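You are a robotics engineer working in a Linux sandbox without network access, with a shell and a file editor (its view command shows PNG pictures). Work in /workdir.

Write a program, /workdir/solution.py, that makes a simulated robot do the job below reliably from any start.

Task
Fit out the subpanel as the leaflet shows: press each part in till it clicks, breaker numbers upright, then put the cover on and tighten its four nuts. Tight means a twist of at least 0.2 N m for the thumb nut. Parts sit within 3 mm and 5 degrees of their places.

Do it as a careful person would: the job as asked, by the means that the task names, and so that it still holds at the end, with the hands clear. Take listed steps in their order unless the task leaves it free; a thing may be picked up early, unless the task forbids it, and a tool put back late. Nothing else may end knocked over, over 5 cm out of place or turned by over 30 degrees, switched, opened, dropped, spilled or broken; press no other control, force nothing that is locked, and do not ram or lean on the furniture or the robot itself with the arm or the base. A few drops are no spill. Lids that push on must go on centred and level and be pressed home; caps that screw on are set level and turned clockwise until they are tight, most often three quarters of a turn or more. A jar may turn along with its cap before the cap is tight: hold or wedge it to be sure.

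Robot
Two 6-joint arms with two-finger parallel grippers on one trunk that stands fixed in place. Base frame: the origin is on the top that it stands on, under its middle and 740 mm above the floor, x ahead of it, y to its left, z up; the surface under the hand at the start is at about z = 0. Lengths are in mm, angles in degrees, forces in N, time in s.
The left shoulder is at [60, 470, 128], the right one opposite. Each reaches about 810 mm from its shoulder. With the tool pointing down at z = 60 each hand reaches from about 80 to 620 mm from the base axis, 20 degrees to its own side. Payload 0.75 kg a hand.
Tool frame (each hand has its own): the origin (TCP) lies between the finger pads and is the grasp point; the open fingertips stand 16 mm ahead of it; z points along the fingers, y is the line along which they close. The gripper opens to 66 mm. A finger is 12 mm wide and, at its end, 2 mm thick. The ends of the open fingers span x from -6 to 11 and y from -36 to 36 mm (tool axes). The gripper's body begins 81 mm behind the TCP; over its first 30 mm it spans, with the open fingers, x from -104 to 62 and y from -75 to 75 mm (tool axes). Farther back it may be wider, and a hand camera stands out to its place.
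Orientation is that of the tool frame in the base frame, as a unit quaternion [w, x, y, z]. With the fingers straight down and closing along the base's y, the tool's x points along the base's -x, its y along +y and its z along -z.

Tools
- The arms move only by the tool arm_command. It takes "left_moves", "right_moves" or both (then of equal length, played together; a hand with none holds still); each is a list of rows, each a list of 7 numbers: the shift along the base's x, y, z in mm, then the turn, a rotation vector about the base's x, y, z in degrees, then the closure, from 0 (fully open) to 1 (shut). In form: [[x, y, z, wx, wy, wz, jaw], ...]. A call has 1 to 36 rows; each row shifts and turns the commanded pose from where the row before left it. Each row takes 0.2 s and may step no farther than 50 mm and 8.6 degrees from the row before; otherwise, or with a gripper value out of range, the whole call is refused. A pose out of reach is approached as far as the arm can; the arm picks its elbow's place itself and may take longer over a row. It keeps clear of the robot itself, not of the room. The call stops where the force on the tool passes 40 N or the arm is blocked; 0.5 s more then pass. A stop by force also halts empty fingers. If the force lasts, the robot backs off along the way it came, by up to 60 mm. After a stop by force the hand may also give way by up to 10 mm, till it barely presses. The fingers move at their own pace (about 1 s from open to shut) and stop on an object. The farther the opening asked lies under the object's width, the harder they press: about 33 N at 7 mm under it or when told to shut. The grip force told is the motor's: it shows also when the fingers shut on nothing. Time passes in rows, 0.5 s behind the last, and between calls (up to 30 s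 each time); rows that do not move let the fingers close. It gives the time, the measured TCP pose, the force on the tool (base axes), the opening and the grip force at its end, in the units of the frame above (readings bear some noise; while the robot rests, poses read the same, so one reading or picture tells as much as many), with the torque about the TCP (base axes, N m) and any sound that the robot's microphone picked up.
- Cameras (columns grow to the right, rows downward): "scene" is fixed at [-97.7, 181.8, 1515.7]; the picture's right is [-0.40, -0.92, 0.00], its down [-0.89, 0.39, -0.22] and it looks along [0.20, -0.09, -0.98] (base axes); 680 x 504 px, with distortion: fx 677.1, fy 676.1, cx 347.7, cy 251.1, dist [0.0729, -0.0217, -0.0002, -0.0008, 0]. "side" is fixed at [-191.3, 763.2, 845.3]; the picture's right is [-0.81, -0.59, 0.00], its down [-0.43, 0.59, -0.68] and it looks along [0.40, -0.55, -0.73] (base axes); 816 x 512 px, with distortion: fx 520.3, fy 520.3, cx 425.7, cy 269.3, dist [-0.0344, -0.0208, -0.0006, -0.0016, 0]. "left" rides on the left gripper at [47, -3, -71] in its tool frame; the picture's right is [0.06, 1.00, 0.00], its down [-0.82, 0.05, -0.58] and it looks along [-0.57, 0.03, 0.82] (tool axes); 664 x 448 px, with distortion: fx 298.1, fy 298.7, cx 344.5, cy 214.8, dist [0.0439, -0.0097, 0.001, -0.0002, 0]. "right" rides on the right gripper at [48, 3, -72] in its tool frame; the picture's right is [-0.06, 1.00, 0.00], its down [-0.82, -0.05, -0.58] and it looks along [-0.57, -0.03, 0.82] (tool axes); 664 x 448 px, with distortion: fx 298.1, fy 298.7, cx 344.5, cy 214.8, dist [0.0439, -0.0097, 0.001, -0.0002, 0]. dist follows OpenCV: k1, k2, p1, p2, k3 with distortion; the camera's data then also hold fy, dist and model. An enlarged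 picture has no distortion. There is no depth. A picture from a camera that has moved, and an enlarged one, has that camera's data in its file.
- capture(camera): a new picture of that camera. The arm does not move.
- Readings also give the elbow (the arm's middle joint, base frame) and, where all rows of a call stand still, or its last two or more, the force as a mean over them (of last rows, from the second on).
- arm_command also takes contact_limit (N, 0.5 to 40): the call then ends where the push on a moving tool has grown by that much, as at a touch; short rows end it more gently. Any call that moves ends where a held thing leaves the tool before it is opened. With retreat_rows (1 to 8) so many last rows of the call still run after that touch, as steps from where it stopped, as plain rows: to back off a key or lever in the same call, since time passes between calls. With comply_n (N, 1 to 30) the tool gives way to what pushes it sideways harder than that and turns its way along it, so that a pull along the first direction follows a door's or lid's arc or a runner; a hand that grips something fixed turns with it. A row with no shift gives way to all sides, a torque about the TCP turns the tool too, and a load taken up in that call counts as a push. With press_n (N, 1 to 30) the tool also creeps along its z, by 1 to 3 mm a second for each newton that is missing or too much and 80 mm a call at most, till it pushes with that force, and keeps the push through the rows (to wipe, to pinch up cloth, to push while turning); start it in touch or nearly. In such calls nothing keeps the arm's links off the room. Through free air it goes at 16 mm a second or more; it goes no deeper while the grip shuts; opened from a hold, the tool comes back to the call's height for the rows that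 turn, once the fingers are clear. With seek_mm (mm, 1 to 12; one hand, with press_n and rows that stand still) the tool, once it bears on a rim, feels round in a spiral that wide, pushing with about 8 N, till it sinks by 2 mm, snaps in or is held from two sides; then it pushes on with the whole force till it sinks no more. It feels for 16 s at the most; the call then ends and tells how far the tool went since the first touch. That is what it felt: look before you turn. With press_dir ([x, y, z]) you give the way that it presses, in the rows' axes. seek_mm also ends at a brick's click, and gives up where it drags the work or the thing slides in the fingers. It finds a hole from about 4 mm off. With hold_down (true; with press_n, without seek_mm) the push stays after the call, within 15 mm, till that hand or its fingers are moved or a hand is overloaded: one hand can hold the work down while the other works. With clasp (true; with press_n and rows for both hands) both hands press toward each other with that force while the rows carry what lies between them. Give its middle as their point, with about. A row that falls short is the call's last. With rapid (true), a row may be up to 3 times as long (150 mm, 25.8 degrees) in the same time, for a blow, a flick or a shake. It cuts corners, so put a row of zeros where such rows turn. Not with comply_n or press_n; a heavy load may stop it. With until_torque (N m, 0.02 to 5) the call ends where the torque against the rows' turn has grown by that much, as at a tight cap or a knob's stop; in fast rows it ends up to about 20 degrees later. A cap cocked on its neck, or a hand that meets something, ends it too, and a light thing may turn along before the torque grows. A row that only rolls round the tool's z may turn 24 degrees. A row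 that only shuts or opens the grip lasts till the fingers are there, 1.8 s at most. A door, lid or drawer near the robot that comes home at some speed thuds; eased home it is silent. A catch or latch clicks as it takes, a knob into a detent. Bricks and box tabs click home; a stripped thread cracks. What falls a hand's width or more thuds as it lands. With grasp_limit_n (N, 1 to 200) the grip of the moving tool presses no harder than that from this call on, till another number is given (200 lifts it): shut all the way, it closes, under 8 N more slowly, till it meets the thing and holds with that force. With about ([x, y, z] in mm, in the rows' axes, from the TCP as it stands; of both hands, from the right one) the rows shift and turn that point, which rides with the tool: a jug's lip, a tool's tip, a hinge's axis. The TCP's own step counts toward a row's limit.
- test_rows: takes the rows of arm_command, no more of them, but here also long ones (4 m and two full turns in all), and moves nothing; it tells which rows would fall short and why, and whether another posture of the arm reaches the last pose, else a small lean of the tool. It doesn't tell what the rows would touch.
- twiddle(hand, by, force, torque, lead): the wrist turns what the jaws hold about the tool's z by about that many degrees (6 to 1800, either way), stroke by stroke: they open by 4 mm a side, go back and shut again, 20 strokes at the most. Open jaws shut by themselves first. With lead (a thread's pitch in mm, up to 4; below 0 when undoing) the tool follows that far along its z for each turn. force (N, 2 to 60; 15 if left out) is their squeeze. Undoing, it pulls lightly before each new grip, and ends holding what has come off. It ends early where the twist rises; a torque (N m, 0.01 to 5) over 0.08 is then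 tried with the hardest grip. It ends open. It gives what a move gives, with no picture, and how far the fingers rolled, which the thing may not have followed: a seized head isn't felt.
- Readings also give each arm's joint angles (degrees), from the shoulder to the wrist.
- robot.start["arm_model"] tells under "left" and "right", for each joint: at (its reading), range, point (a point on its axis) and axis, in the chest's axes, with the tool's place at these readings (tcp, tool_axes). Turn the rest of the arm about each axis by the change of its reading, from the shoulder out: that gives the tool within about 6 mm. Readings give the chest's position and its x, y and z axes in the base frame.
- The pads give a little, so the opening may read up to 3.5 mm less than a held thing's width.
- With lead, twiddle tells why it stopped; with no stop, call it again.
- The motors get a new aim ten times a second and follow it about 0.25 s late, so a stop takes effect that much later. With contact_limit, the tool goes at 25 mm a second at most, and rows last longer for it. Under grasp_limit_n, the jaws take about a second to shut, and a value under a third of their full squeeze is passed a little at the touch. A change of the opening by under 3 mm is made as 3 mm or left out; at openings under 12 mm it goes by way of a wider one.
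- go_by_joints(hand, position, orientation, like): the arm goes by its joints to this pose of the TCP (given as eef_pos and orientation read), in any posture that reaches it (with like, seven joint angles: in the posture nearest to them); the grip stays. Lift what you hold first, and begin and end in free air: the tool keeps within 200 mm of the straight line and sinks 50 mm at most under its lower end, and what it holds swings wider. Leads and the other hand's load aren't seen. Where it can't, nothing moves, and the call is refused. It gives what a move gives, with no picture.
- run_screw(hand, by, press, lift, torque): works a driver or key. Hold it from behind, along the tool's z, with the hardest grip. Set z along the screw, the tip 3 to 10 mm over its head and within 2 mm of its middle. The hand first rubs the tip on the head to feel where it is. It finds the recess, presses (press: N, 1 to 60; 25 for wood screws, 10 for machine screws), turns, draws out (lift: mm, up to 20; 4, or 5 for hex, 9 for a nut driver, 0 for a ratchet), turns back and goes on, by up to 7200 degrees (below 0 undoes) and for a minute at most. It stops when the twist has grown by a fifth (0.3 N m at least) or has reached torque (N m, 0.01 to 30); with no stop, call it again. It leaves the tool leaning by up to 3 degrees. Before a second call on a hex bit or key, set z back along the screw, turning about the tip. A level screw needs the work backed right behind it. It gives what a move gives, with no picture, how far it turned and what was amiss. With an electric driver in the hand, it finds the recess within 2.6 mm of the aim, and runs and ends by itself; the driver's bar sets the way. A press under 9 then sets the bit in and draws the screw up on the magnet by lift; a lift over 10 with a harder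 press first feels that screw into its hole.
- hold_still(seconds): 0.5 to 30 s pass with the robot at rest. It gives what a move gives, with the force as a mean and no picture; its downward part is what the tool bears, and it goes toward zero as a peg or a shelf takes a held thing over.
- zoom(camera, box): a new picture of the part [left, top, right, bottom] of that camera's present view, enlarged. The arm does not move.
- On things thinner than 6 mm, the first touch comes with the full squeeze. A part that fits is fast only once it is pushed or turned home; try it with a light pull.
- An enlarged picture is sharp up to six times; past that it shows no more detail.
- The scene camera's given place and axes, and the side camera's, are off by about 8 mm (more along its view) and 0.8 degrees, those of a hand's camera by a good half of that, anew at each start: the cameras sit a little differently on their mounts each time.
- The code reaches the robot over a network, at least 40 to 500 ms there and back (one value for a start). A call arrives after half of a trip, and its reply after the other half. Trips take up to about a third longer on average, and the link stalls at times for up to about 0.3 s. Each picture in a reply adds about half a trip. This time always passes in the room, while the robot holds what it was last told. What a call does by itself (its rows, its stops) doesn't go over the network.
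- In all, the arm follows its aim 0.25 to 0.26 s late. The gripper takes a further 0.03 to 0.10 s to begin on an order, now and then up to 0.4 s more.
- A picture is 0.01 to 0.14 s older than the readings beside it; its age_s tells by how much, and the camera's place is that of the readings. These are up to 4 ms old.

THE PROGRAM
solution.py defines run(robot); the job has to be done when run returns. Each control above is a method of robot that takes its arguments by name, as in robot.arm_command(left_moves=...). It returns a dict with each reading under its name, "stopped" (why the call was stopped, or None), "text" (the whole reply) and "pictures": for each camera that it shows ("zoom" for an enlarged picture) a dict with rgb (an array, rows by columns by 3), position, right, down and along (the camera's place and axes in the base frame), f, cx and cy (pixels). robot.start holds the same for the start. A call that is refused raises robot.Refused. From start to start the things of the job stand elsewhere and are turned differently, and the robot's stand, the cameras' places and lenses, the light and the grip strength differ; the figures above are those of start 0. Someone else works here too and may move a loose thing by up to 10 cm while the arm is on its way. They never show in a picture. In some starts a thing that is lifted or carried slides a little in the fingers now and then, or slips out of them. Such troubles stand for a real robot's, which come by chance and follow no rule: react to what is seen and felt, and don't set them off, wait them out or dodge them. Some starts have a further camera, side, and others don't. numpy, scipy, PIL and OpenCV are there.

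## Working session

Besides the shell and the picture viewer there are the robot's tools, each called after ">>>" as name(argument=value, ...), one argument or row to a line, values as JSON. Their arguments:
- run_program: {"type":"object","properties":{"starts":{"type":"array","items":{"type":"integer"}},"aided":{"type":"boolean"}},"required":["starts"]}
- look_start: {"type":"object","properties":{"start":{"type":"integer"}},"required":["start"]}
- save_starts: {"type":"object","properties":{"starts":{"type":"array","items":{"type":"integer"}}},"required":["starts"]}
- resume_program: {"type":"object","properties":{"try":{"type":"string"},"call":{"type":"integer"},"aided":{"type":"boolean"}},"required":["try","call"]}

Start 0 reads:
time_s: 0.0
left_eef_pos: [303.0, 183.5, 244.0]
left_orientation: [-0.006, 0.002, 1.0, 0.008]
left_force: [0.1, 0.7, -0.2]
left_moment: [0.01, 0.0, -0.02]
left_grip_width: 66.0
left_grip_force: 0.1
left_joint angles: [49.7, 4.0, 0.0, 82.0, 0.0, 95.1, 49.5]
left_elbow: [112.1, 408.8, 423.0]
right_eef_pos: [332.5, -117.2, 242.6]
right_orientation: [-0.007, -0.004, 1.0, -0.008]
right_force: [-1.0, -0.2, 1.1]
right_moment: [0.04, -0.01, 0.0]
right_grip_width: 66.0
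right_grip_force: 0.1
right_joint angles: [52.3, 19.0, 0.0, 61.4, 0.1, 100.8, 51.8]
right_elbow: [154.0, -348.0, 392.0]
chest position: [-0.2, 0.1, 128.2]
chest axes: [[1.0, 0.0004, 0.0], [-0.0004, 1.0, 0.0], [0.0, 0.0, 1.0]]
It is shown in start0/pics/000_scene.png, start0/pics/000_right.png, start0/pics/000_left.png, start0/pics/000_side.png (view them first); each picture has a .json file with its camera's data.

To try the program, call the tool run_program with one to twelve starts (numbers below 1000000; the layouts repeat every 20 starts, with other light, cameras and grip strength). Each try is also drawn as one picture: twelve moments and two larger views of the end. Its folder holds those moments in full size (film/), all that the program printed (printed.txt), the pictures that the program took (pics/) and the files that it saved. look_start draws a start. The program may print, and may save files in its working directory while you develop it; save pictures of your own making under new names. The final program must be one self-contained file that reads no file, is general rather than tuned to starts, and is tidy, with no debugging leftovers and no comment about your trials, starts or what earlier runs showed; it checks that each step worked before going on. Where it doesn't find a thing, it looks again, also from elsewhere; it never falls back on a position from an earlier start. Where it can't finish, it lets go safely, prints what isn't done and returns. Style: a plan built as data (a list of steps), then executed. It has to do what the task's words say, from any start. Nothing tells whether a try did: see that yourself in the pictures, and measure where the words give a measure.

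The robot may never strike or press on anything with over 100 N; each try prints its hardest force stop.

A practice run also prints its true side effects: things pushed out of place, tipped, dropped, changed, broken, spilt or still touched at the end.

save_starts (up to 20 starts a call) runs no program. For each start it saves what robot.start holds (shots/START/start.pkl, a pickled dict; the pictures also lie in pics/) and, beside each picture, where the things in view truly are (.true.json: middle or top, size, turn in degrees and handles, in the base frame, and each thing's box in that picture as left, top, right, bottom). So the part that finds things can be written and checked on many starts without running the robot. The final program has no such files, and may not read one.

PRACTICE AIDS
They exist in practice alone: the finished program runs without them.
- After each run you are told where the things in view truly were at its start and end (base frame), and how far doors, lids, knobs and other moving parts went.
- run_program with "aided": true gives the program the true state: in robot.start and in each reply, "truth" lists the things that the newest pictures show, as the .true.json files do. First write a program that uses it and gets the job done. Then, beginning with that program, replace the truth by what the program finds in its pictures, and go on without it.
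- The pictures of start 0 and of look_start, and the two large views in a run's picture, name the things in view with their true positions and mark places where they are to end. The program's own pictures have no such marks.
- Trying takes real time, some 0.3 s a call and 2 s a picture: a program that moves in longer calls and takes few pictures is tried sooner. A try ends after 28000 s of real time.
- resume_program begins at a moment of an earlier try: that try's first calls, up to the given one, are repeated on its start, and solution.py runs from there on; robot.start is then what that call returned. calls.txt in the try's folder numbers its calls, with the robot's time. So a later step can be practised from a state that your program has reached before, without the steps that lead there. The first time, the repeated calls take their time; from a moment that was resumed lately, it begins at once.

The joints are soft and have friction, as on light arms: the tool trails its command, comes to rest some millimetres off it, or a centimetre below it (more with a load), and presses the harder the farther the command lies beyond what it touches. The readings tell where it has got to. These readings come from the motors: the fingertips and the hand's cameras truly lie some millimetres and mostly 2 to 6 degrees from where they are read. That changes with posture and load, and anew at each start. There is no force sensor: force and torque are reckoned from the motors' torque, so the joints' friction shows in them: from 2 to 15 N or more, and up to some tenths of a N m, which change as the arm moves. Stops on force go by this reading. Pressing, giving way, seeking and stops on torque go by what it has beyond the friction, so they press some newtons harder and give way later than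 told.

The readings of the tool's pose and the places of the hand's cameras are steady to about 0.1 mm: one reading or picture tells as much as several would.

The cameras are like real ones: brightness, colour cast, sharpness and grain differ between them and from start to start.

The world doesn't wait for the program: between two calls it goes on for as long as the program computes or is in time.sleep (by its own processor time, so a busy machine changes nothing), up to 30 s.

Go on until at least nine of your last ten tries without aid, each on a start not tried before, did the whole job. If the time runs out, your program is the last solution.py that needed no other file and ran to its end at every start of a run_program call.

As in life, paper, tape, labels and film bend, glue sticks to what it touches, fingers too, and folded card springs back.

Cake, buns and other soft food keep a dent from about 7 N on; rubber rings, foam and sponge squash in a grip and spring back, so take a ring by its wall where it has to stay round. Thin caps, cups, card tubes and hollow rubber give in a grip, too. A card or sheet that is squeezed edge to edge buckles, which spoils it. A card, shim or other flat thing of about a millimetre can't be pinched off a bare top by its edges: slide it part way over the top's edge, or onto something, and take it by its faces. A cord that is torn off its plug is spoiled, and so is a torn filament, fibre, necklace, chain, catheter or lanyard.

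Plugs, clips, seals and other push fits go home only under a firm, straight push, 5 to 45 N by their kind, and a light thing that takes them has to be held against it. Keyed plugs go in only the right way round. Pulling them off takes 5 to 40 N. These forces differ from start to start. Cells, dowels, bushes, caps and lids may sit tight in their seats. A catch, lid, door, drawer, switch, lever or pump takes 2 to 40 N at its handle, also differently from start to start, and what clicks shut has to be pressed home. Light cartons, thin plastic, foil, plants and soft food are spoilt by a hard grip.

```bash
cd /workdir; ls -laR . | head -50; cat start0/pics/*.json; nproc; free -g; python3 -V
```

```text
.:
total 16
drwxr-xr-x  4 agent agent 4096 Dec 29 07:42 .
drwxr-xr-x 22 root  root  4096 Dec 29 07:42 ..
drwxr-xr-x  2 agent agent 4096 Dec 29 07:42 pics
drwxr-xr-x  3 agent agent 4096 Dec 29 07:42 start0

./pics:
total 8
drwxr-xr-x 2 agent agent 4096 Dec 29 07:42 .
drwxr-xr-x 4 agent agent 4096 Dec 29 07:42 ..

./start0:
total 12
drwxr-xr-x 3 agent agent 4096 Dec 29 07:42 .
drwxr-xr-x 4 agent agent 4096 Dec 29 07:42 ..
drwxr-xr-x 2 agent agent 4096 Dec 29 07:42 pics

./start0/pics:
total 1808
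drwxr-xr-x 2 agent agent   4096 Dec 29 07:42 .
drwxr-xr-x 3 agent agent   4096 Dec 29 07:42 ..
-rw-r--r-- 1 agent agent    273 Jan  1  1970 000_left.json
-rw-r--r-- 1 agent agent 403412 Jan  1  1970 000_left.png
-rw-r--r-- 1 agent agent    275 Jan  1  1970 000_right.json
-rw-r--r-- 1 agent agent 333848 Jan  1  1970 000_right.png
-rw-r--r-- 1 agent agent    275 Jan  1  1970 000_scene.json
-rw-r--r-- 1 agent agent 500575 Jan  1  1970 000_scene.png
-rw-r--r-- 1 agent agent    277 Jan  1  1970 000_side.json
-rw-r--r-- 1 agent agent 579293 Jan  1  1970 000_side.png
{"position": [256.6, 179.8, 315.9], "right": [-0.0563, 0.9983, 0.0172], "down": [0.8246, 0.0368, 0.5645], "along": [0.5629, 0.0459, -0.8253], "f": 298.1, "cx": 344.5, "cy": 214.8, "fy": 298.7, "dist": [0.0439, -0.0097, 0.001, -0.0002, 0], "model": "radial", "age_s": 0.025}{"position": [286.2, -113.4, 315.4], "right": [0.052, 0.9985, -0.0157], "down": [0.8259, -0.0341, 0.5629], "along": [0.5615, -0.0421, -0.8264], "f": 298.1, "cx": 344.5, "cy": 214.8, "fy": 298.7, "dist": [0.0439, -0.0097, 0.001, -0.0002, 0], "model": "radial", "age_s": 0.028}{"position": [-97.7, 181.8, 1515.7], "right": [-0.4021, -0.9156, 0.0], "down": [-0.8936, 0.3925, -0.218], "along": [0.1996, -0.0877, -0.976], "f": 677.1, "cx": 347.7, "cy": 251.1, "fy": 676.1, "dist": [0.0729, -0.0217, -0.0002, -0.0008, 0], "model": "radial", "age_s": 0.042}{"position": [-191.3, 763.2, 845.3], "right": [-0.8083, -0.5888, 0.0], "down": [-0.4292, 0.5892, -0.6845], "along": [0.4031, -0.5533, -0.729], "f": 520.3, "cx": 425.7, "cy": 269.3, "fy": 520.3, "dist": [-0.0344, -0.0208, -0.0006, -0.0016, 0], "model": "radial", "age_s": 0.044}2
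               total        used        free      shared  buff/cache   available
Mem:               3           0           3           0           0           3
Swap:              0           0           0
Python 3.13.15
```

View /workdir/start0/pics/000_scene.png

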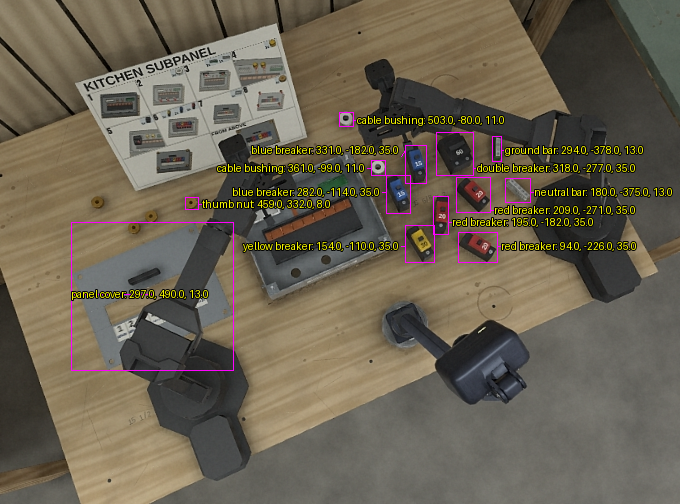

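View /workdir/start0/pics/000_side.png

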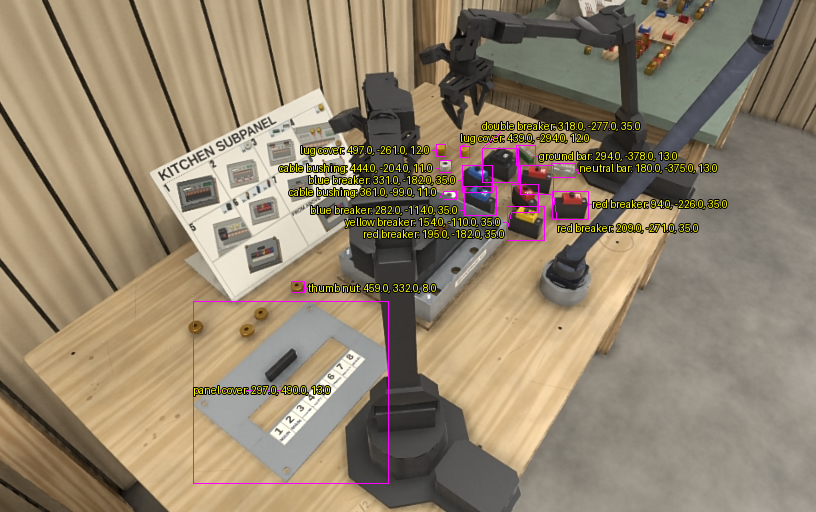

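View /workdir/start0/pics/000_left.png

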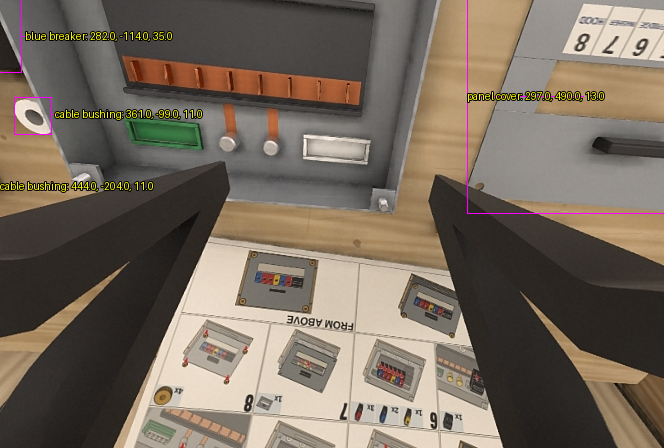

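View /workdir/start0/pics/000_right.png

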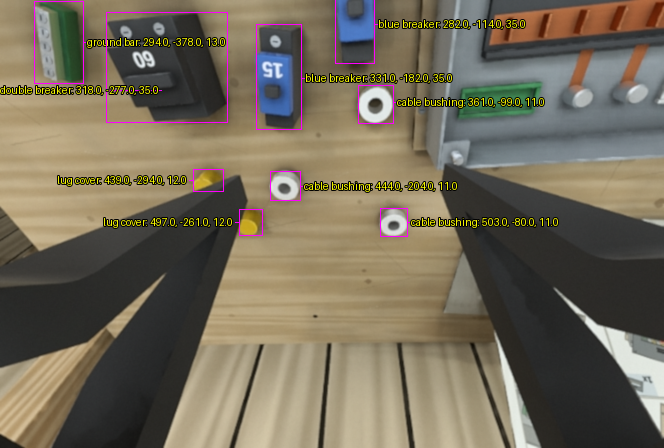

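>>> save_starts(
  starts=[0,1,2,3,4,5,6,7,8,9,10,11,12,13,14,15,16,17,18,19],
)

```text
shots/0: start.pkl, pics/000_scene.true.json, pics/000_right.true.json, pics/000_left.true.json, pics/000_side.true.json
shots/1: start.pkl, pics/000_scene.true.json, pics/000_right.true.json, pics/000_left.true.json, pics/000_side.true.json
shots/2: start.pkl, pics/000_scene.true.json, pics/000_right.true.json, pics/000_left.true.json, pics/000_side.true.json
shots/3: start.pkl, pics/000_scene.true.json, pics/000_right.true.json, pics/000_left.true.json, pics/000_side.true.json
shots/4: start.pkl, pics/000_scene.true.json, pics/000_right.true.json, pics/000_left.true.json, pics/000_side.true.json
shots/5: start.pkl, pics/000_scene.true.json, pics/000_right.true.json, pics/000_left.true.json, pics/000_side.true.json
shots/6: start.pkl, pics/000_scene.true.json, pics/000_right.true.json, pics/000_left.true.json, pics/000_side.true.json
shots/7: start.pkl, pics/000_scene.true.json, pics/000_right.true.json, pics/000_left.true.json, pics/000_side.true.json
shots/8: start.pkl, pics/000_scene.true.json, pics/000_right.true.json, pics/000_left.true.json, pics/000_side.true.json
shots/9: start.pkl, pics/000_scene.true.json, pics/000_right.true.json, pics/000_left.true.json, pics/000_side.true.json
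shots/10: start.pkl, pics/000_scene.true.json, pics/000_right.true.json, pics/000_left.true.json, pics/000_side.true.json
shots/11: start.pkl, pics/000_scene.true.json, pics/000_right.true.json, pics/000_left.true.json, pics/000_side.true.json
shots/12: start.pkl, pics/000_scene.true.json, pics/000_right.true.json, pics/000_left.true.json, pics/000_side.true.json
shots/13: start.pkl, pics/000_scene.true.json, pics/000_right.true.json, pics/000_left.true.json, pics/000_side.true.json
shots/14: start.pkl, pics/000_scene.true.json, pics/000_right.true.json, pics/000_left.true.json, pics/000_side.true.json
shots/15: start.pkl, pics/000_scene.true.json, pics/000_right.true.json, pics/000_left.true.json, pics/000_side.true.json
shots/16: start.pkl, pics/000_scene.true.json, pics/000_right.true.json, pics/000_left.true.json, pics/000_side.true.json
shots/17: start.pkl, pics/000_scene.true.json, pics/000_right.true.json, pics/000_left.true.json, pics/000_side.true.json
shots/18: start.pkl, pics/000_scene.true.json, pics/000_right.true.json, pics/000_left.true.json, pics/000_side.true.json
shots/19: start.pkl, pics/000_scene.true.json, pics/000_right.true.json, pics/000_left.true.json, pics/000_side.true.json
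```

```bash
cd /workdir; ls shots/0 shots/0/pics shots/1/pics; cat shots/0/pics/000_scene.true.json; echo; python3 -c "
import pickle,pprint
s=pickle.load(open('shots/0/start.pkl','rb'))
for k,v in s.items():
    if k=='pictures':
        for c,p in v.items(): print(c,{a:(b.shape if hasattr(b,'shape') and a=='rgb' else b) for a,b in p.items()})
    else: print(k,v)
"; pip list 2>/dev/null
```

```text
shots/0:
pics
start.pkl

shots/0/pics:
000_left.json
000_left.png
000_left.true.json
000_right.json
000_right.png
000_right.true.json
000_scene.json
000_scene.png
000_scene.true.json
000_side.json
000_side.png
000_side.true.json

shots/1/pics:
000_left.json
000_left.png
000_left.true.json
000_right.json
000_right.png
000_right.true.json
000_scene.json
000_scene.png
000_scene.true.json
000_side.json
000_side.png
000_side.true.json
{"time_s": 0.0, "things": [{"name": "panel cover", "centre": [297.0, 490.0, 13.0], "size": [296.0, 236.0, 26.0], "yaw": -90.0, "tilt": 0, "foot_top_z": [0.0, 26.0], "box": [71, 222, 233, 370]}, {"name": "cable bushing", "centre": [503.0, -80.0, 11.0], "size": [32.0, 32.0, 22.0], "yaw": -121.0, "tilt": 0, "foot_top_z": [0.0, 22.0], "box": [339, 112, 353, 126]}, {"name": "cable bushing", "centre": [361.0, -99.0, 11.0], "size": [32.0, 32.0, 22.0], "yaw": -86.0, "tilt": 0, "foot_top_z": [0.0, 22.0], "box": [371, 160, 385, 175]}, {"name": "cable bushing", "centre": [444.0, -204.0, 11.0], "size": [32.0, 32.0, 22.0], "yaw": -82.0, "tilt": 0, "foot_top_z": [0.0, 22.0]}, {"name": "neutral bar", "centre": [180.0, -375.0, 13.0], "size": [60.0, 18.0, 26.0], "yaw": 20.0, "tilt": 0, "foot_top_z": [0.0, 26.0], "box": [505, 178, 530, 202]}, {"name": "ground bar", "centre": [294.0, -378.0, 13.0], "size": [60.0, 18.0, 26.0], "yaw": -28.0, "tilt": 0, "foot_top_z": [0.0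, 26.0], "box": [492, 136, 501, 161]}, {"name": "lug cover", "centre": [497.0, -261.0, 12.0], "size": [25.0, 25.0, 23.0], "yaw": -84.0, "tilt": 0, "foot_top_z": [0.0, 23.0]}, {"name": "lug cover", "centre": [439.0, -294.0, 12.0], "size": [25.0, 25.0, 23.0], "yaw": -85.0, "tilt": 0, "foot_top_z": [0.0, 23.0]}, {"name": "double breaker", "centre": [318.0, -277.0, 35.0], "size": [52.0, 76.0, 69.0], "yaw": -88.0, "tilt": 0, "foot_top_z": [0.0, 69.0], "box": [436, 132, 473, 175]}, {"name": "red breaker", "centre": [94.0, -226.0, 35.0], "size": [25.0, 76.0, 69.0], "yaw": -56.0, "tilt": 0, "foot_top_z": [0.0, 69.0], "box": [458, 232, 497, 262]}, {"name": "blue breaker", "centre": [331.0, -182.0, 35.0], "size": [25.0, 76.0, 69.0], "yaw": -100.0, "tilt": 0, "foot_top_z": [0.0, 69.0], "box": [405, 145, 426, 183]}, {"name": "yellow breaker", "centre": [154.0, -110.0, 35.0], "size": [25.0, 76.0, 69.0], "yaw": -84.0, "tilt": 0, "foot_top_z": [0.0, 69.0], "box": [405, 225, 434, 262]}, {"name": "red breaker", "centre": [209.0, -271.0, 35.0], "size": [25.0, 76.0, 69.0], "yaw": -71.0, "tilt": 0, "foot_top_z": [0.0, 69.0], "box": [456, 177, 490, 212]}, {"name": "red breaker", "centre": [195.0, -182.0, 35.0], "size": [25.0, 76.0, 69.0], "yaw": -119.0, "tilt": 0, "foot_top_z": [0.0, 69.0], "box": [433, 196, 448, 234]}, {"name": "blue breaker", "centre": [282.0, -114.0, 35.0], "size": [25.0, 76.0, 69.0], "yaw": -90.0, "tilt": 0, "foot_top_z": [0.0, 69.0], "box": [386, 175, 410, 213]}, {"name": "thumb nut", "centre": [459.0, 332.0, 8.0], "size": [26.0, 26.0, 15.0], "yaw": -85.0, "tilt": 0, "foot_top_z": [0.0, 15.0], "box": [185, 197, 198, 209]}]}
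stopped None
text time_s: 0.0
left_eef_pos: [303.0, 183.5, 244.0]
left_orientation: [-0.006, 0.002, 1.0, 0.008]
left_force: [0.1, 0.7, -0.2]
left_moment: [0.01, 0.0, -0.02]
left_grip_width: 66.0
left_grip_force: 0.1
left_joint angles: [49.7, 4.0, 0.0, 82.0, 0.0, 95.1, 49.5]
left_elbow: [112.1, 408.8, 423.0]
right_eef_pos: [332.5, -117.2, 242.6]
right_orientation: [-0.007, -0.004, 1.0, -0.008]
right_force: [-1.0, -0.2, 1.1]
right_moment: [0.04, -0.01, 0.0]
right_grip_width: 66.0
right_grip_force: 0.1
right_joint angles: [52.3, 19.0, 0.0, 61.4, 0.1, 100.8, 51.8]
right_elbow: [154.0, -348.0, 392.0]
chest position: [-0.2, 0.1, 128.2]
chest axes: [[1.0, 0.0004, 0.0], [-0.0004, 1.0, 0.0], [0.0, 0.0, 1.0]]
time_s 0.0
left_eef_pos [303.0, 183.5, 244.0]
left_orientation [-0.006, 0.002, 1.0, 0.008]
left_force [0.1, 0.7, -0.2]
left_moment [0.01, 0.0, -0.02]
left_grip_width 66.0
left_grip_force 0.1
left_joint angles [49.7, 4.0, 0.0, 82.0, 0.0, 95.1, 49.5]
left_elbow [112.1, 408.8, 423.0]
right_eef_pos [332.5, -117.2, 242.6]
right_orientation [-0.007, -0.004, 1.0, -0.008]
right_force [-1.0, -0.2, 1.1]
right_moment [0.04, -0.01, 0.0]
right_grip_width 66.0
right_grip_force 0.1
right_joint angles [52.3, 19.0, 0.0, 61.4, 0.1, 100.8, 51.8]
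right_elbow [154.0, -348.0, 392.0]
chest position [-0.2, 0.1, 128.2]
chest axes [[1.0, 0.0004, 0.0], [-0.0004, 1.0, 0.0], [0.0, 0.0, 1.0]]
scene {'position': array([ -97.7,  181.8, 1515.7]), 'right': array([-0.4021, -0.9156,  0.    ]), 'down': array([-0.8936,  0.3925, -0.218 ]), 'along': array([ 0.1996, -0.0877, -0.976 ]), 'f': 677.1, 'cx': 347.7, 'cy': 251.1, 'fy': 676.1, 'dist': array([ 0.0729, -0.0217, -0.0002, -0.0008,  0.    ]), 'model': 'radial', 'age_s': 0.042, 'rgb': (504, 680, 3)}
right {'position': array([ 286.2, -113.4,  315.4]), 'right': array([ 0.052 ,  0.9985, -0.0157]), 'down': array([ 0.8259, -0.0341,  0.5629]), 'along': array([ 0.5615, -0.0421, -0.8264]), 'f': 298.1, 'cx': 344.5, 'cy': 214.8, 'fy': 298.7, 'dist': array([ 0.0439, -0.0097,  0.001 , -0.0002,  0.    ]), 'model': 'radial', 'age_s': 0.028, 'rgb': (448, 664, 3)}
left {'position': array([256.6, 179.8, 315.9]), 'right': array([-0.0563,  0.9983,  0.0172]), 'down': array([0.8246, 0.0368, 0.5645]), 'along': array([ 0.5629,  0.0459, -0.8253]), 'f': 298.1, 'cx': 344.5, 'cy': 214.8, 'fy': 298.7, 'dist': array([ 0.0439, -0.0097,  0.001 , -0.0002,  0.    ]), 'model': 'radial', 'age_s': 0.025, 'rgb': (448, 664, 3)}
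side {'position': array([-191.3,  763.2,  845.3]), 'right': array([-0.8083, -0.5888,  0.    ]), 'down': array([-0.4292,  0.5892, -0.6845]), 'along': array([ 0.4031, -0.5533, -0.729 ]), 'f': 520.3, 'cx': 425.7, 'cy': 269.3, 'fy': 520.3, 'dist': array([-0.0344, -0.0208, -0.0006, -0.0016,  0.    ]), 'model': 'radial', 'age_s': 0.044, 'rgb': (512, 816, 3)}
arm_model {'left': {'at': [49.72, 4.05, 0.0, 82.0, -0.02, 95.12, 49.48], 'range': [[-175.0, 175.0], [-104.0, 70.0], [0.0, 0.0], [2.0, 178.0], [-175.0, 175.0], [-105.0, 126.0], [-175.0, 175.0]], 'point': [[60.0, 470.0, -48.0], [60.0, 470.0, 0.0], [60.0, 470.0, 0.0], [112.1, 408.5, 295.1], [241.1, 256.3, 308.9], [305.6, 180.2, 315.8], [304.2, 181.8, 211.0]], 'axis': [[0.0, 0.0, -1.0], [0.7629, 0.6465, 0.0], [0.0, 0.0, 0.0], [0.7629, 0.6465, 0.0], [-0.645, 0.7611, -0.069], [0.7629, 0.6465, 0.0003], [0.0129, -0.0157, 0.9998]], 'slides': [False, False, False, False, False, False, False], 'tcp': [303.1, 183.3, 116.1], 'tool_axes': [[-0.9999, 0.0033, 0.0122], [0.0034, 0.9999, 0.0157], [-0.0122, 0.0157, -0.9998]]}, 'right': {'at': [52.27, 19.0, 0.0, 61.39, 0.1, 100.83, 51.8], 'range': [[-175.0, 175.0], [-104.0, 70.0], [0.0, 0.0], [2.0, 178.0], [-175.0, 175.0], [-105.0, 126.0], [-175.0, 175.0]], 'point': [[60.0, -470.0, -48.0], [60.0, -470.0, 0.0], [60.0, -470.0, 0.0], [154.2, -348.2, 264.3], [274.9, -192.2, 297.7], [335.2, -114.2, 314.4], [333.7, -115.9, 209.6]], 'axis': [[0.0, 0.0, 1.0], [-0.7909, 0.6119, 0.0], [0.0, 0.0, 0.0], [-0.7909, 0.6119, 0.0], [0.6033, 0.7798, 0.1669], [-0.7911, 0.6116, 0.0018], [-0.0145, -0.0158, -0.9998]], 'slides': [False, False, False, False, False, False, False], 'tcp': [332.4, -117.4, 114.7], 'tool_axes': [[-0.9999, -0.0077, 0.0138], [-0.0079, 0.9998, -0.0157], [-0.0137, -0.0158, -0.9998]]}}
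```

```bash
cd /workdir; python3 -c "
import numpy, scipy, PIL, cv2; print(numpy.__version__, scipy.__version__, PIL.__version__, cv2.__version__)
import importlib
for m in ['torch','sklearn','matplotlib','skimage','numba','mujoco']:
    try: importlib.import_module(m); print(m,'ok')
    except Exception as e: print(m,'no')
"; which gcc g++ cc clang
python3 - <<'E'
import cv2, numpy as np
for k in range(5):
    ims=[cv2.imread(f'shots/{i}/pics/000_scene.png') for i in range(4*k,4*k+4)]
    print([i.shape for i in ims])
    H=max(i.shape[0] for i in ims);W=max(i.shape[1] for i in ims)
    ims=[cv2.copyMakeBorder(i,0,H-i.shape[0],0,W-i.shape[1],0) for i in ims]
    cv2.imwrite(f'/tmp/sc{k}.png',np.vstack([np.hstack(ims[:2]),np.hstack(ims[2:])]))
E
for i in $(seq 0 19); do ls shots/$i/pics | grep -c png; done | xargs
```

```text
2.3.5 1.16.1 12.3.0 4.12.0
torch no
sklearn no
matplotlib no
skimage no
numba no
mujoco ok
[(504, 680, 3), (504, 680, 3), (504, 680, 3), (504, 680, 3)]
[(504, 680, 3), (504, 680, 3), (504, 680, 3), (504, 680, 3)]
[(504, 680, 3), (504, 680, 3), (504, 680, 3), (504, 680, 3)]
[(504, 680, 3), (504, 680, 3), (504, 680, 3), (504, 680, 3)]
[(504, 680, 3), (504, 680, 3), (504, 680, 3), (504, 680, 3)]
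4 4 4 4 4 4 4 4 4 4 4 4 4 4 4 4 4 4 4 4which: no gcc in (/usr/local/sbin:/usr/local/bin:/usr/sbin:/usr/bin:/sbin:/bin)
which: no g++ in (/usr/local/sbin:/usr/local/bin:/usr/sbin:/usr/bin:/sbin:/bin)
which: no cc in (/usr/local/sbin:/usr/local/bin:/usr/sbin:/usr/bin:/sbin:/bin)
which: no clang in (/usr/local/sbin:/usr/local/bin:/usr/sbin:/usr/bin:/sbin:/bin)
```

View /tmp/sc0.png

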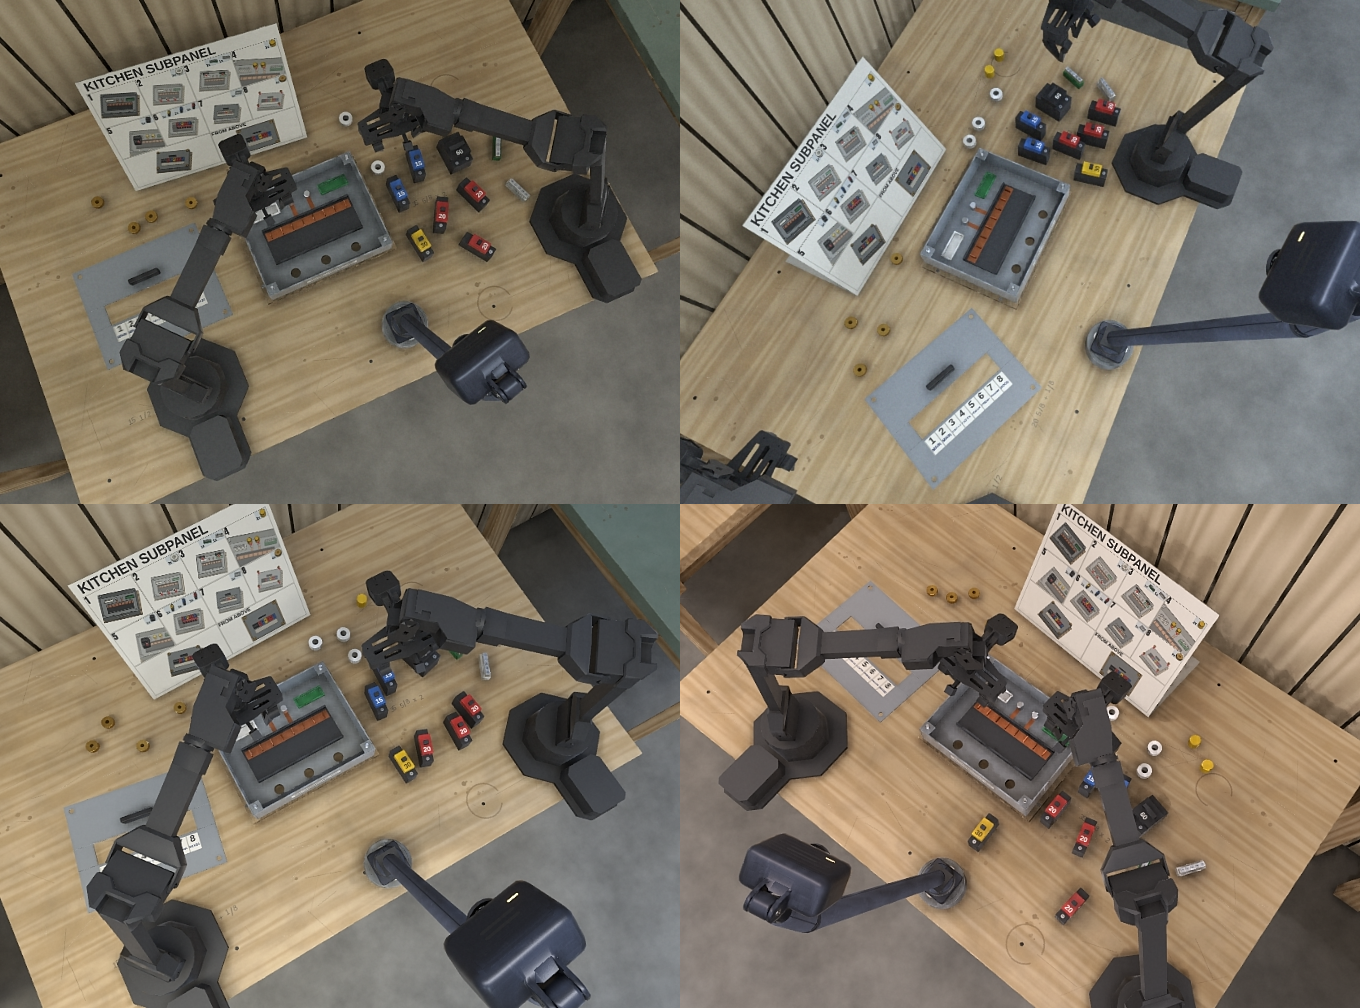

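View /tmp/sc1.png

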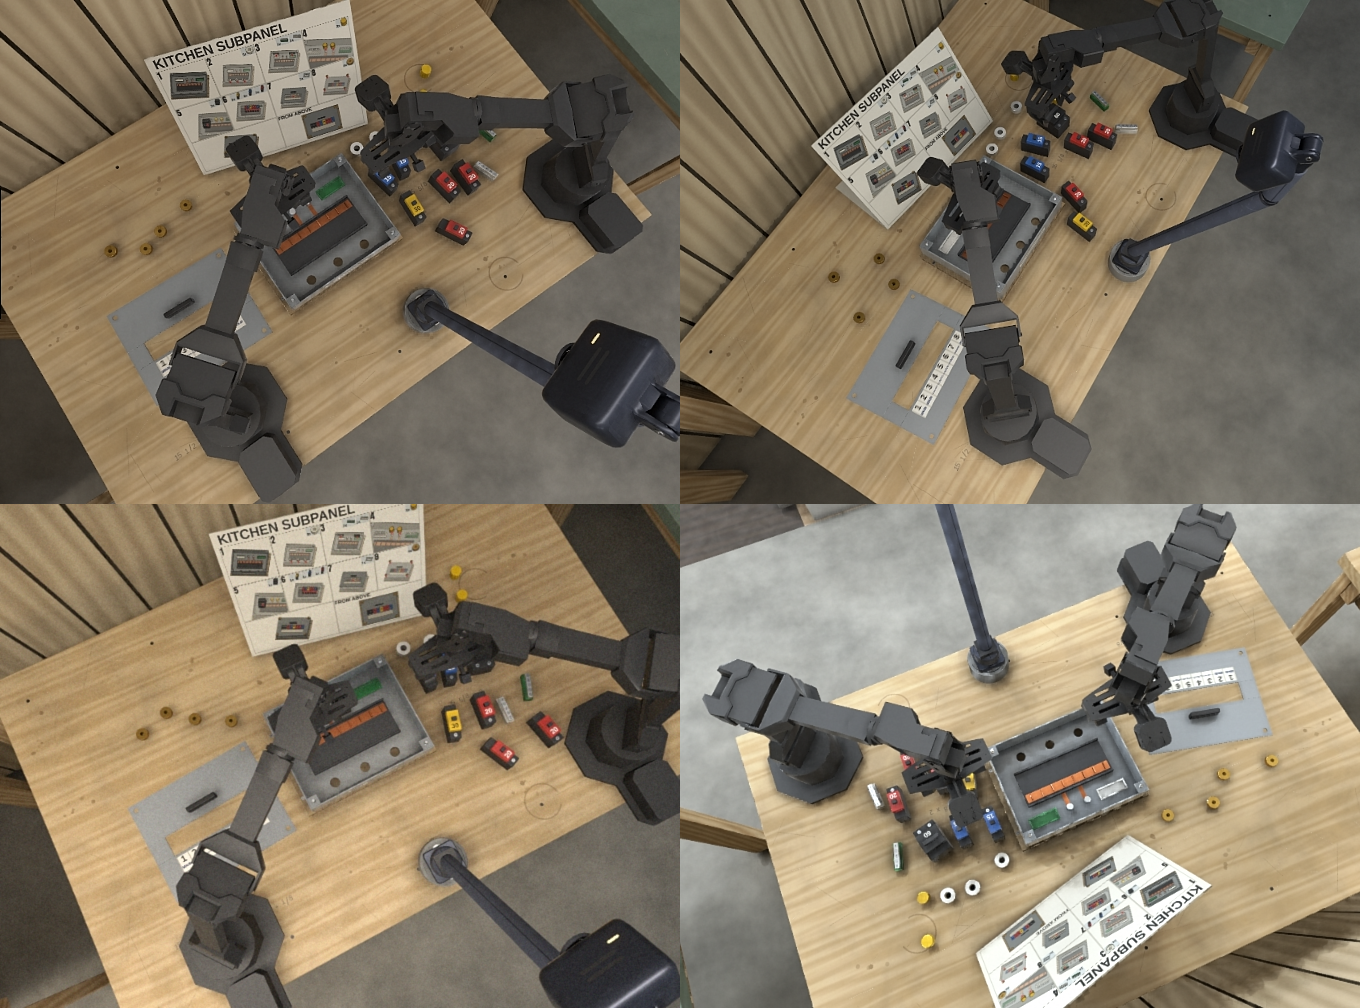

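View /tmp/sc2.png

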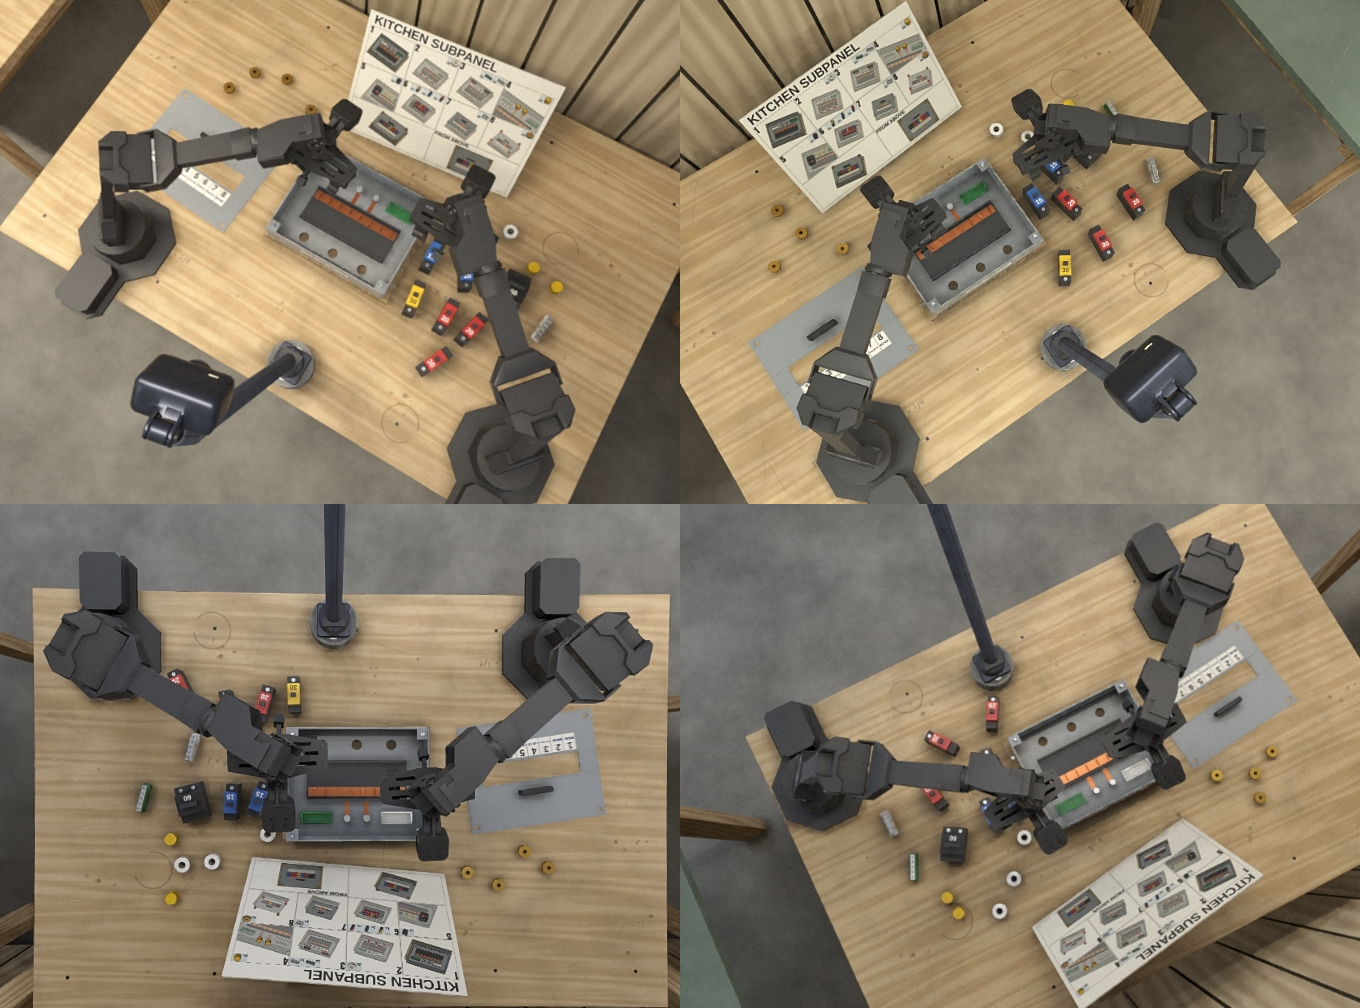

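```bash
cd /workdir; python3 - <<'E'
import json,pickle,collections,numpy as np
R=collections.defaultdict(list)
for i in range(20):
    t=json.load(open(f'shots/{i}/pics/000_scene.true.json'))
    s=pickle.load(open(f'shots/{i}/start.pkl','rb'))
    print(i,len(t['things']),s['left_eef_pos'],s['right_eef_pos'],s['chest position'],s['arm_model']['left']['point'][0],s['arm_model']['right']['point'][0],np.round(s['pictures']['scene']['position']),s['pictures']['scene']['f'],s['pictures']['left']['f'],s['pictures']['left']['rgb'].shape)
    for th in t['things']: R[th['name']].append(th['centre']+[th['yaw']]+th['size'])
for k,v in R.items():
    v=np.array(v); print(k,len(v),v.min(0),v.max(0))
E
```

```text
0 16 [303.0, 183.5, 244.0] [332.5, -117.2, 242.6] [-0.2, 0.1, 128.2] [60.0, 470.0, -48.0] [60.0, -470.0, -48.0] [ -98.  182. 1516.] 677.1 298.1 (448, 664, 3)
1 16 [396.7, 468.6, 301.6] [320.2, -467.0, 309.3] [-0.0, 0.1, 127.9] [60.0, 470.0, -48.0] [60.0, -470.0, -48.0] [  66.  258. 1191.] 535.4 298.1 (448, 664, 3)
2 16 [333.5, 116.8, 242.6] [297.0, -191.0, 272.1] [-0.0, -0.0, 127.9] [60.0, 470.0, -48.0] [60.0, -470.0, -48.0] [  -8.  120. 1165.] 530.7 298.1 (448, 664, 3)
3 16 [315.1, 159.9, 243.6] [344.5, -72.3, 242.2] [-0.0, -0.3, 127.9] [60.0, 470.0, -48.0] [60.0, -470.0, -48.0] [ -52. -274. 1451.] 677.1 298.1 (448, 664, 3)
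4 16 [315.2, 160.2, 243.4] [273.7, -87.6, 277.6] [0.0, 0.0, 127.9] [60.0, 470.0, -48.0] [60.0, -470.0, -48.0] [  40.  203. 1178.] 498.9 298.1 (448, 664, 3)
5 16 [305.0, 179.9, 294.5] [321.0, -146.6, 243.1] [0.0, -0.1, 128.0] [60.0, 470.0, -48.0] [60.0, -470.0, -48.0] [ -53.  547. 1444.] 597.0 298.1 (448, 664, 3)
6 16 [334.7, 111.6, 242.8] [320.3, -147.2, 243.6] [0.1, -0.1, 128.0] [60.0, 470.0, -48.0] [60.0, -470.0, -48.0] [  84.  153. 1221.] 555.4 298.1 (448, 664, 3)
7 16 [321.1, 147.1, 280.4] [306.4, -175.1, 244.3] [-0.1, 0.1, 128.1] [60.0, 470.0, -48.0] [60.0, -470.0, -48.0] [ 591. -128. 1163.] 511.7 298.1 (448, 664, 3)
8 16 [331.7, 120.9, 242.8] [315.5, -159.7, 288.4] [-0.0, 0.1, 127.9] [60.0, 470.0, -48.0] [60.0, -470.0, -48.0] [ -59. -179. 1480.] 677.1 298.1 (448, 664, 3)
9 16 [321.5, 147.4, 243.7] [311.1, -166.9, 244.1] [-0.0, -0.1, 128.0] [60.0, 470.0, -48.0] [60.0, -470.0, -48.0] [ -67.  160. 1537.] 677.1 298.1 (448, 664, 3)
10 16 [322.2, 145.1, 243.4] [274.6, -87.9, 285.8] [-0.1, -0.0, 127.9] [60.0, 470.0, -48.0] [60.0, -470.0, -48.0] [ 258.  -13. 1224.] 561.1 298.1 (448, 664, 3)
11 16 [317.9, 154.7, 273.2] [337.2, -99.2, 242.3] [-0.1, -0.1, 127.9] [60.0, 470.0, -48.0] [60.0, -470.0, -48.0] [ 444. -136. 1543.] 677.1 298.1 (448, 664, 3)
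12 16 [315.1, 160.6, 243.9] [324.0, -139.1, 243.7] [-0.1, 0.2, 128.0] [60.0, 470.0, -48.0] [60.0, -470.0, -48.0] [ -24.  497. 1441.] 651.8 298.1 (448, 664, 3)
13 16 [319.0, 271.6, 244.8] [347.3, -54.4, 241.9] [0.1, -0.1, 128.0] [60.0, 470.0, -48.0] [60.0, -470.0, -48.0] [-135.  399. 1483.] 677.1 298.1 (448, 664, 3)
14 16 [319.6, 152.2, 283.6] [345.4, -65.9, 242.4] [0.1, 0.1, 128.1] [60.0, 470.0, -48.0] [60.0, -470.0, -48.0] [ 594. -206. 1462.] 677.1 298.1 (448, 664, 3)
15 16 [332.7, 117.6, 242.7] [320.2, -148.2, 243.4] [0.0, -0.0, 127.9] [60.0, 470.0, -48.0] [60.0, -470.0, -48.0] [ 361.   -0. 1199.] 572.9 298.1 (448, 664, 3)
16 16 [268.8, 106.2, 289.5] [323.2, -141.2, 243.4] [-0.0, -0.1, 127.8] [60.0, 470.0, -48.0] [60.0, -470.0, -48.0] [ -72.  286. 1509.] 677.1 298.1 (448, 664, 3)
17 16 [317.5, 155.7, 289.7] [339.3, -93.5, 242.6] [0.1, -0.1, 128.0] [60.0, 470.0, -48.0] [60.0, -470.0, -48.0] [  -2.  195. 1190.] 544.9 298.1 (448, 664, 3)
18 16 [338.4, 98.6, 242.2] [319.0, -149.5, 244.0] [-0.1, -0.1, 127.9] [60.0, 470.0, -48.0] [60.0, -470.0, -48.0] [ 410. -170. 1567.] 673.7 298.1 (448, 664, 3)
19 16 [285.0, 211.2, 299.1] [341.5, -86.1, 242.2] [0.1, 0.1, 127.8] [60.0, 470.0, -48.0] [60.0, -470.0, -48.0] [ -80.  -73. 1493.] 640.7 298.1 (448, 664, 3)
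panel cover 20 [ 262.  230.   13. -113.  296.  236.   26.] [326. 526.  13. -77. 296. 236.  26.]
cable bushing 60 [ 344. -480.   11. -128.   32.   32.   22.] [557.  41.  11. -56.  32.  32.  22.]
neutral bar 20 [ 136. -615.   13.  -35.   60.   18.   26.] [ 349. -267.   13.   32.   60.   18.   26.]
ground bar 20 [ 241. -613.   13.  -37.   60.   18.   26.] [ 396. -264.   13.   22.   60.   18.   26.]
lug cover 40 [ 341. -597.   12. -126.   25.   25.   23.] [ 593. -190.   12.  -53.   25.   25.   23.]
double breaker 20 [ 309. -515.   35. -121.   52.   76.   69.] [ 383. -184.   35.  -75.   52.   76.   69.]
red breaker 60 [  76. -538.   35. -126.   25.   76.   69.] [275. -49.  35. -54.  25.  76.  69.]
blue breaker 40 [ 282. -428.   35. -119.   25.   76.   69.] [385. -45.  35. -62.  25.  76.  69.]
yellow breaker 20 [ 132. -364.   35. -123.   25.   76.   69.] [271.   0.  35. -80.  25.  76.  69.]
thumb nut 20 [ 456.   18.    8. -110.   26.   26.   15.] [546. 374.   8. -58.  26.  26.  15.]
```

```bash
cd /workdir; cat > solution.py <<'E'
import numpy as np, cv2, pickle
def run(robot):
    print(robot.start.keys())
    print(robot.start.get('truth'))
    n=0
    for box in [(740-680,55,950-680,300),(60,55,200,200),(60,160,200,300),(150,60,270,200),(130,130,250,250),(235,140,400,310),(270,40,440,200),(180,300,360,490)]:
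        r=robot.zoom(camera='scene',box=list(box))
        print(r['text'])
        z=r['pictures']['zoom']
        print({k:(v.shape if k=='rgb' else v) for k,v in z.items()})
    print(r.keys())
    print(r.get('truth'))
E
```

```text
(no output)
```

>>> run_program(
  starts=[1],
  aided=true,
)

```text
start 1: the program ran to its end; ended at 1 s after 8 calls; force stops 0; side effects: none; picture: runs/002_start1/film.png
truly, at the start (base frame, mm): panel cover middle [262.0, 230.0, 13.0], turned -113.0 degrees; cable bushing middle [505.0, -328.0, 11.0], turned -85.0 degrees; cable bushing middle [508.0, -384.0, 11.0], turned -105.0 degrees; cable bushing middle [506.0, -480.0, 11.0], turned -95.0 degrees; neutral bar middle [254.0, -615.0, 13.0], turned -35.0 degrees; ground bar middle [346.0, -613.0, 13.0], turned -23.0 degrees; lug cover middle [554.0, -539.0, 12.0], turned -82.0 degrees; lug cover middle [554.0, -597.0, 12.0], turned -119.0 degrees; double breaker middle [360.0, -515.0, 35.0], turned -101.0 degrees; red breaker middle [231.0, -538.0, 35.0], turned -85.0 degrees; blue breaker middle [384.0, -428.0, 35.0], turned -97.0 degrees; yellow breaker middle [195.0, -364.0, 35.0], turned -80.0 degrees; red breaker middle [232.0, -465.0, 35.0], turned -81.0 degrees; red breaker middle [275.0, -416.0, 35.0], turned -91.0 degrees; blue breaker middle [346.0, -366.0, 35.0], turned -87.0 degrees; thumb nut middle [521.0, 18.0, 8.0], turned -65.0 degrees
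truly, at the end (base frame, mm): panel cover middle [262.0, 230.0, 13.0], turned -113.0 degrees; cable bushing middle [505.0, -328.0, 11.0], turned -85.0 degrees; cable bushing middle [508.0, -384.0, 11.0], turned -105.0 degrees; cable bushing middle [506.0, -480.0, 11.0], turned -95.0 degrees; neutral bar middle [254.0, -615.0, 13.0], turned -35.0 degrees; ground bar middle [346.0, -613.0, 13.0], turned -23.0 degrees; lug cover middle [554.0, -539.0, 12.0], turned -82.0 degrees; lug cover middle [554.0, -597.0, 12.0], turned -119.0 degrees; double breaker middle [360.0, -515.0, 35.0], turned -101.0 degrees; red breaker middle [231.0, -538.0, 35.0], turned -85.0 degrees; blue breaker middle [384.0, -428.0, 35.0], turned -97.0 degrees; yellow breaker middle [195.0, -364.0, 35.0], turned -80.0 degrees; red breaker middle [232.0, -465.0, 35.0], turned -81.0 degrees; red breaker middle [275.0, -416.0, 35.0], turned -91.0 degrees; blue breaker middle [346.0, -366.0, 35.0], turned -87.0 degrees; thumb nut middle [521.0, 18.0, 8.0], turned -65.0 degrees
4,  0.    ]), 'down': array([-0.3882,  0.8527, -0.3495]), 'along': array([ 0.1448, -0.3181, -0.9369]), 'f': 1446.1, 'cx': 548.0, 'cy': -131.4, 'age_s': 0.024, 'rgb': (507, 680, 3)}
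dict_keys(['stopped', 'text', '2.70 times; it has an f, cx and cy of its own', 'truth', 'pictures'])
[{'name': 'panel cover', 'centre': [262.0, 230.0, 13.0], 'size': [296.0, 236.0, 26.0], 'yaw': -113.0, 'tilt': 0, 'foot_top_z': [0.0, 26.0]}, {'name': 'cable bushing', 'centre': [505.0, -328.0, 11.0], 'size': [32.0, 32.0, 22.0], 'yaw': -85.0, 'tilt': 0, 'foot_top_z': [0.0, 22.0]}, {'name': 'cable bushing', 'centre': [508.0, -384.0, 11.0], 'size': [32.0, 32.0, 22.0], 'yaw': -105.0, 'tilt': 0, 'foot_top_z': [0.0, 22.0]}, {'name': 'cable bushing', 'centre': [506.0, -480.0, 11.0], 'size': [32.0, 32.0, 22.0], 'yaw': -95.0, 'tilt': 0, 'foot_top_z': [0.0, 22.0]}, {'name': 'neutral bar', 'centre': [254.0, -615.0, 13.0], 'size': [60.0, 18.0, 26.0], 'yaw': -35.0, 'tilt': 0, 'foot_top_z': [0.0, 26.0]}, {'name': 'ground bar', 'centre': [346.0, -613.0, 13.0], 'size': [60.0, 18.0, 26.0], 'yaw': -23.0, 'tilt': 0, 'foot_top_z': [0.0, 26.0]}, {'name': 'lug cover', 'centre': [554.0, -539.0, 12.0], 'size': [25.0, 25.0, 23.0], 'yaw': -82.0, 'tilt': 0, 'foot_top_z': [0.0, 23.0]}, {'name': 'lug cover', 'centre': [554.0, -597.0, 12.0], 'size': [25.0, 25.0, 23.0], 'yaw': -119.0, 'tilt': 0, 'foot_top_z': [0.0, 23.0]}, {'name': 'double breaker', 'centre': [360.0, -515.0, 35.0], 'size': [52.0, 76.0, 69.0], 'yaw': -101.0, 'tilt': 0, 'foot_top_z': [0.0, 69.0]}, {'name': 'red breaker', 'centre': [231.0, -538.0, 35.0], 'size': [25.0, 76.0, 69.0], 'yaw': -85.0, 'tilt': 0, 'foot_top_z': [0.0, 69.0]}, {'name': 'blue breaker', 'centre': [384.0, -428.0, 35.0], 'size': [25.0, 76.0, 69.0], 'yaw': -97.0, 'tilt': 0, 'foot_top_z': [0.0, 69.0]}, {'name': 'yellow breaker', 'centre': [195.0, -364.0, 35.0], 'size': [25.0, 76.0, 69.0], 'yaw': -80.0, 'tilt': 0, 'foot_top_z': [0.0, 69.0]}, {'name': 'red breaker', 'centre':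 [232.0, -465.0, 35.0], 'size': [25.0, 76.0, 69.0], 'yaw': -81.0, 'tilt': 0, 'foot_top_z': [0.0, 69.0]}, {'name': 'red breaker', 'centre': [275.0, -416.0, 35.0], 'size': [25.0, 76.0, 69.0], 'yaw': -91.0, 'tilt': 0, 'foot_top_z': [0.0, 69.0]}, {'name': 'blue breaker', 'centre': [346.0, -366.0, 35.0], 'size': [25.0, 76.0, 69.0], 'yaw': -87.0, 'tilt': 0, 'foot_top_z': [0.0, 69.0]}, {'name': 'thumb nut', 'centre': [521.0, 18.0, 8.0], 'size': [26.0, 26.0, 15.0], 'yaw': -65.0, 'tilt': 0, 'foot_top_z': [0.0, 15.0]}]
```

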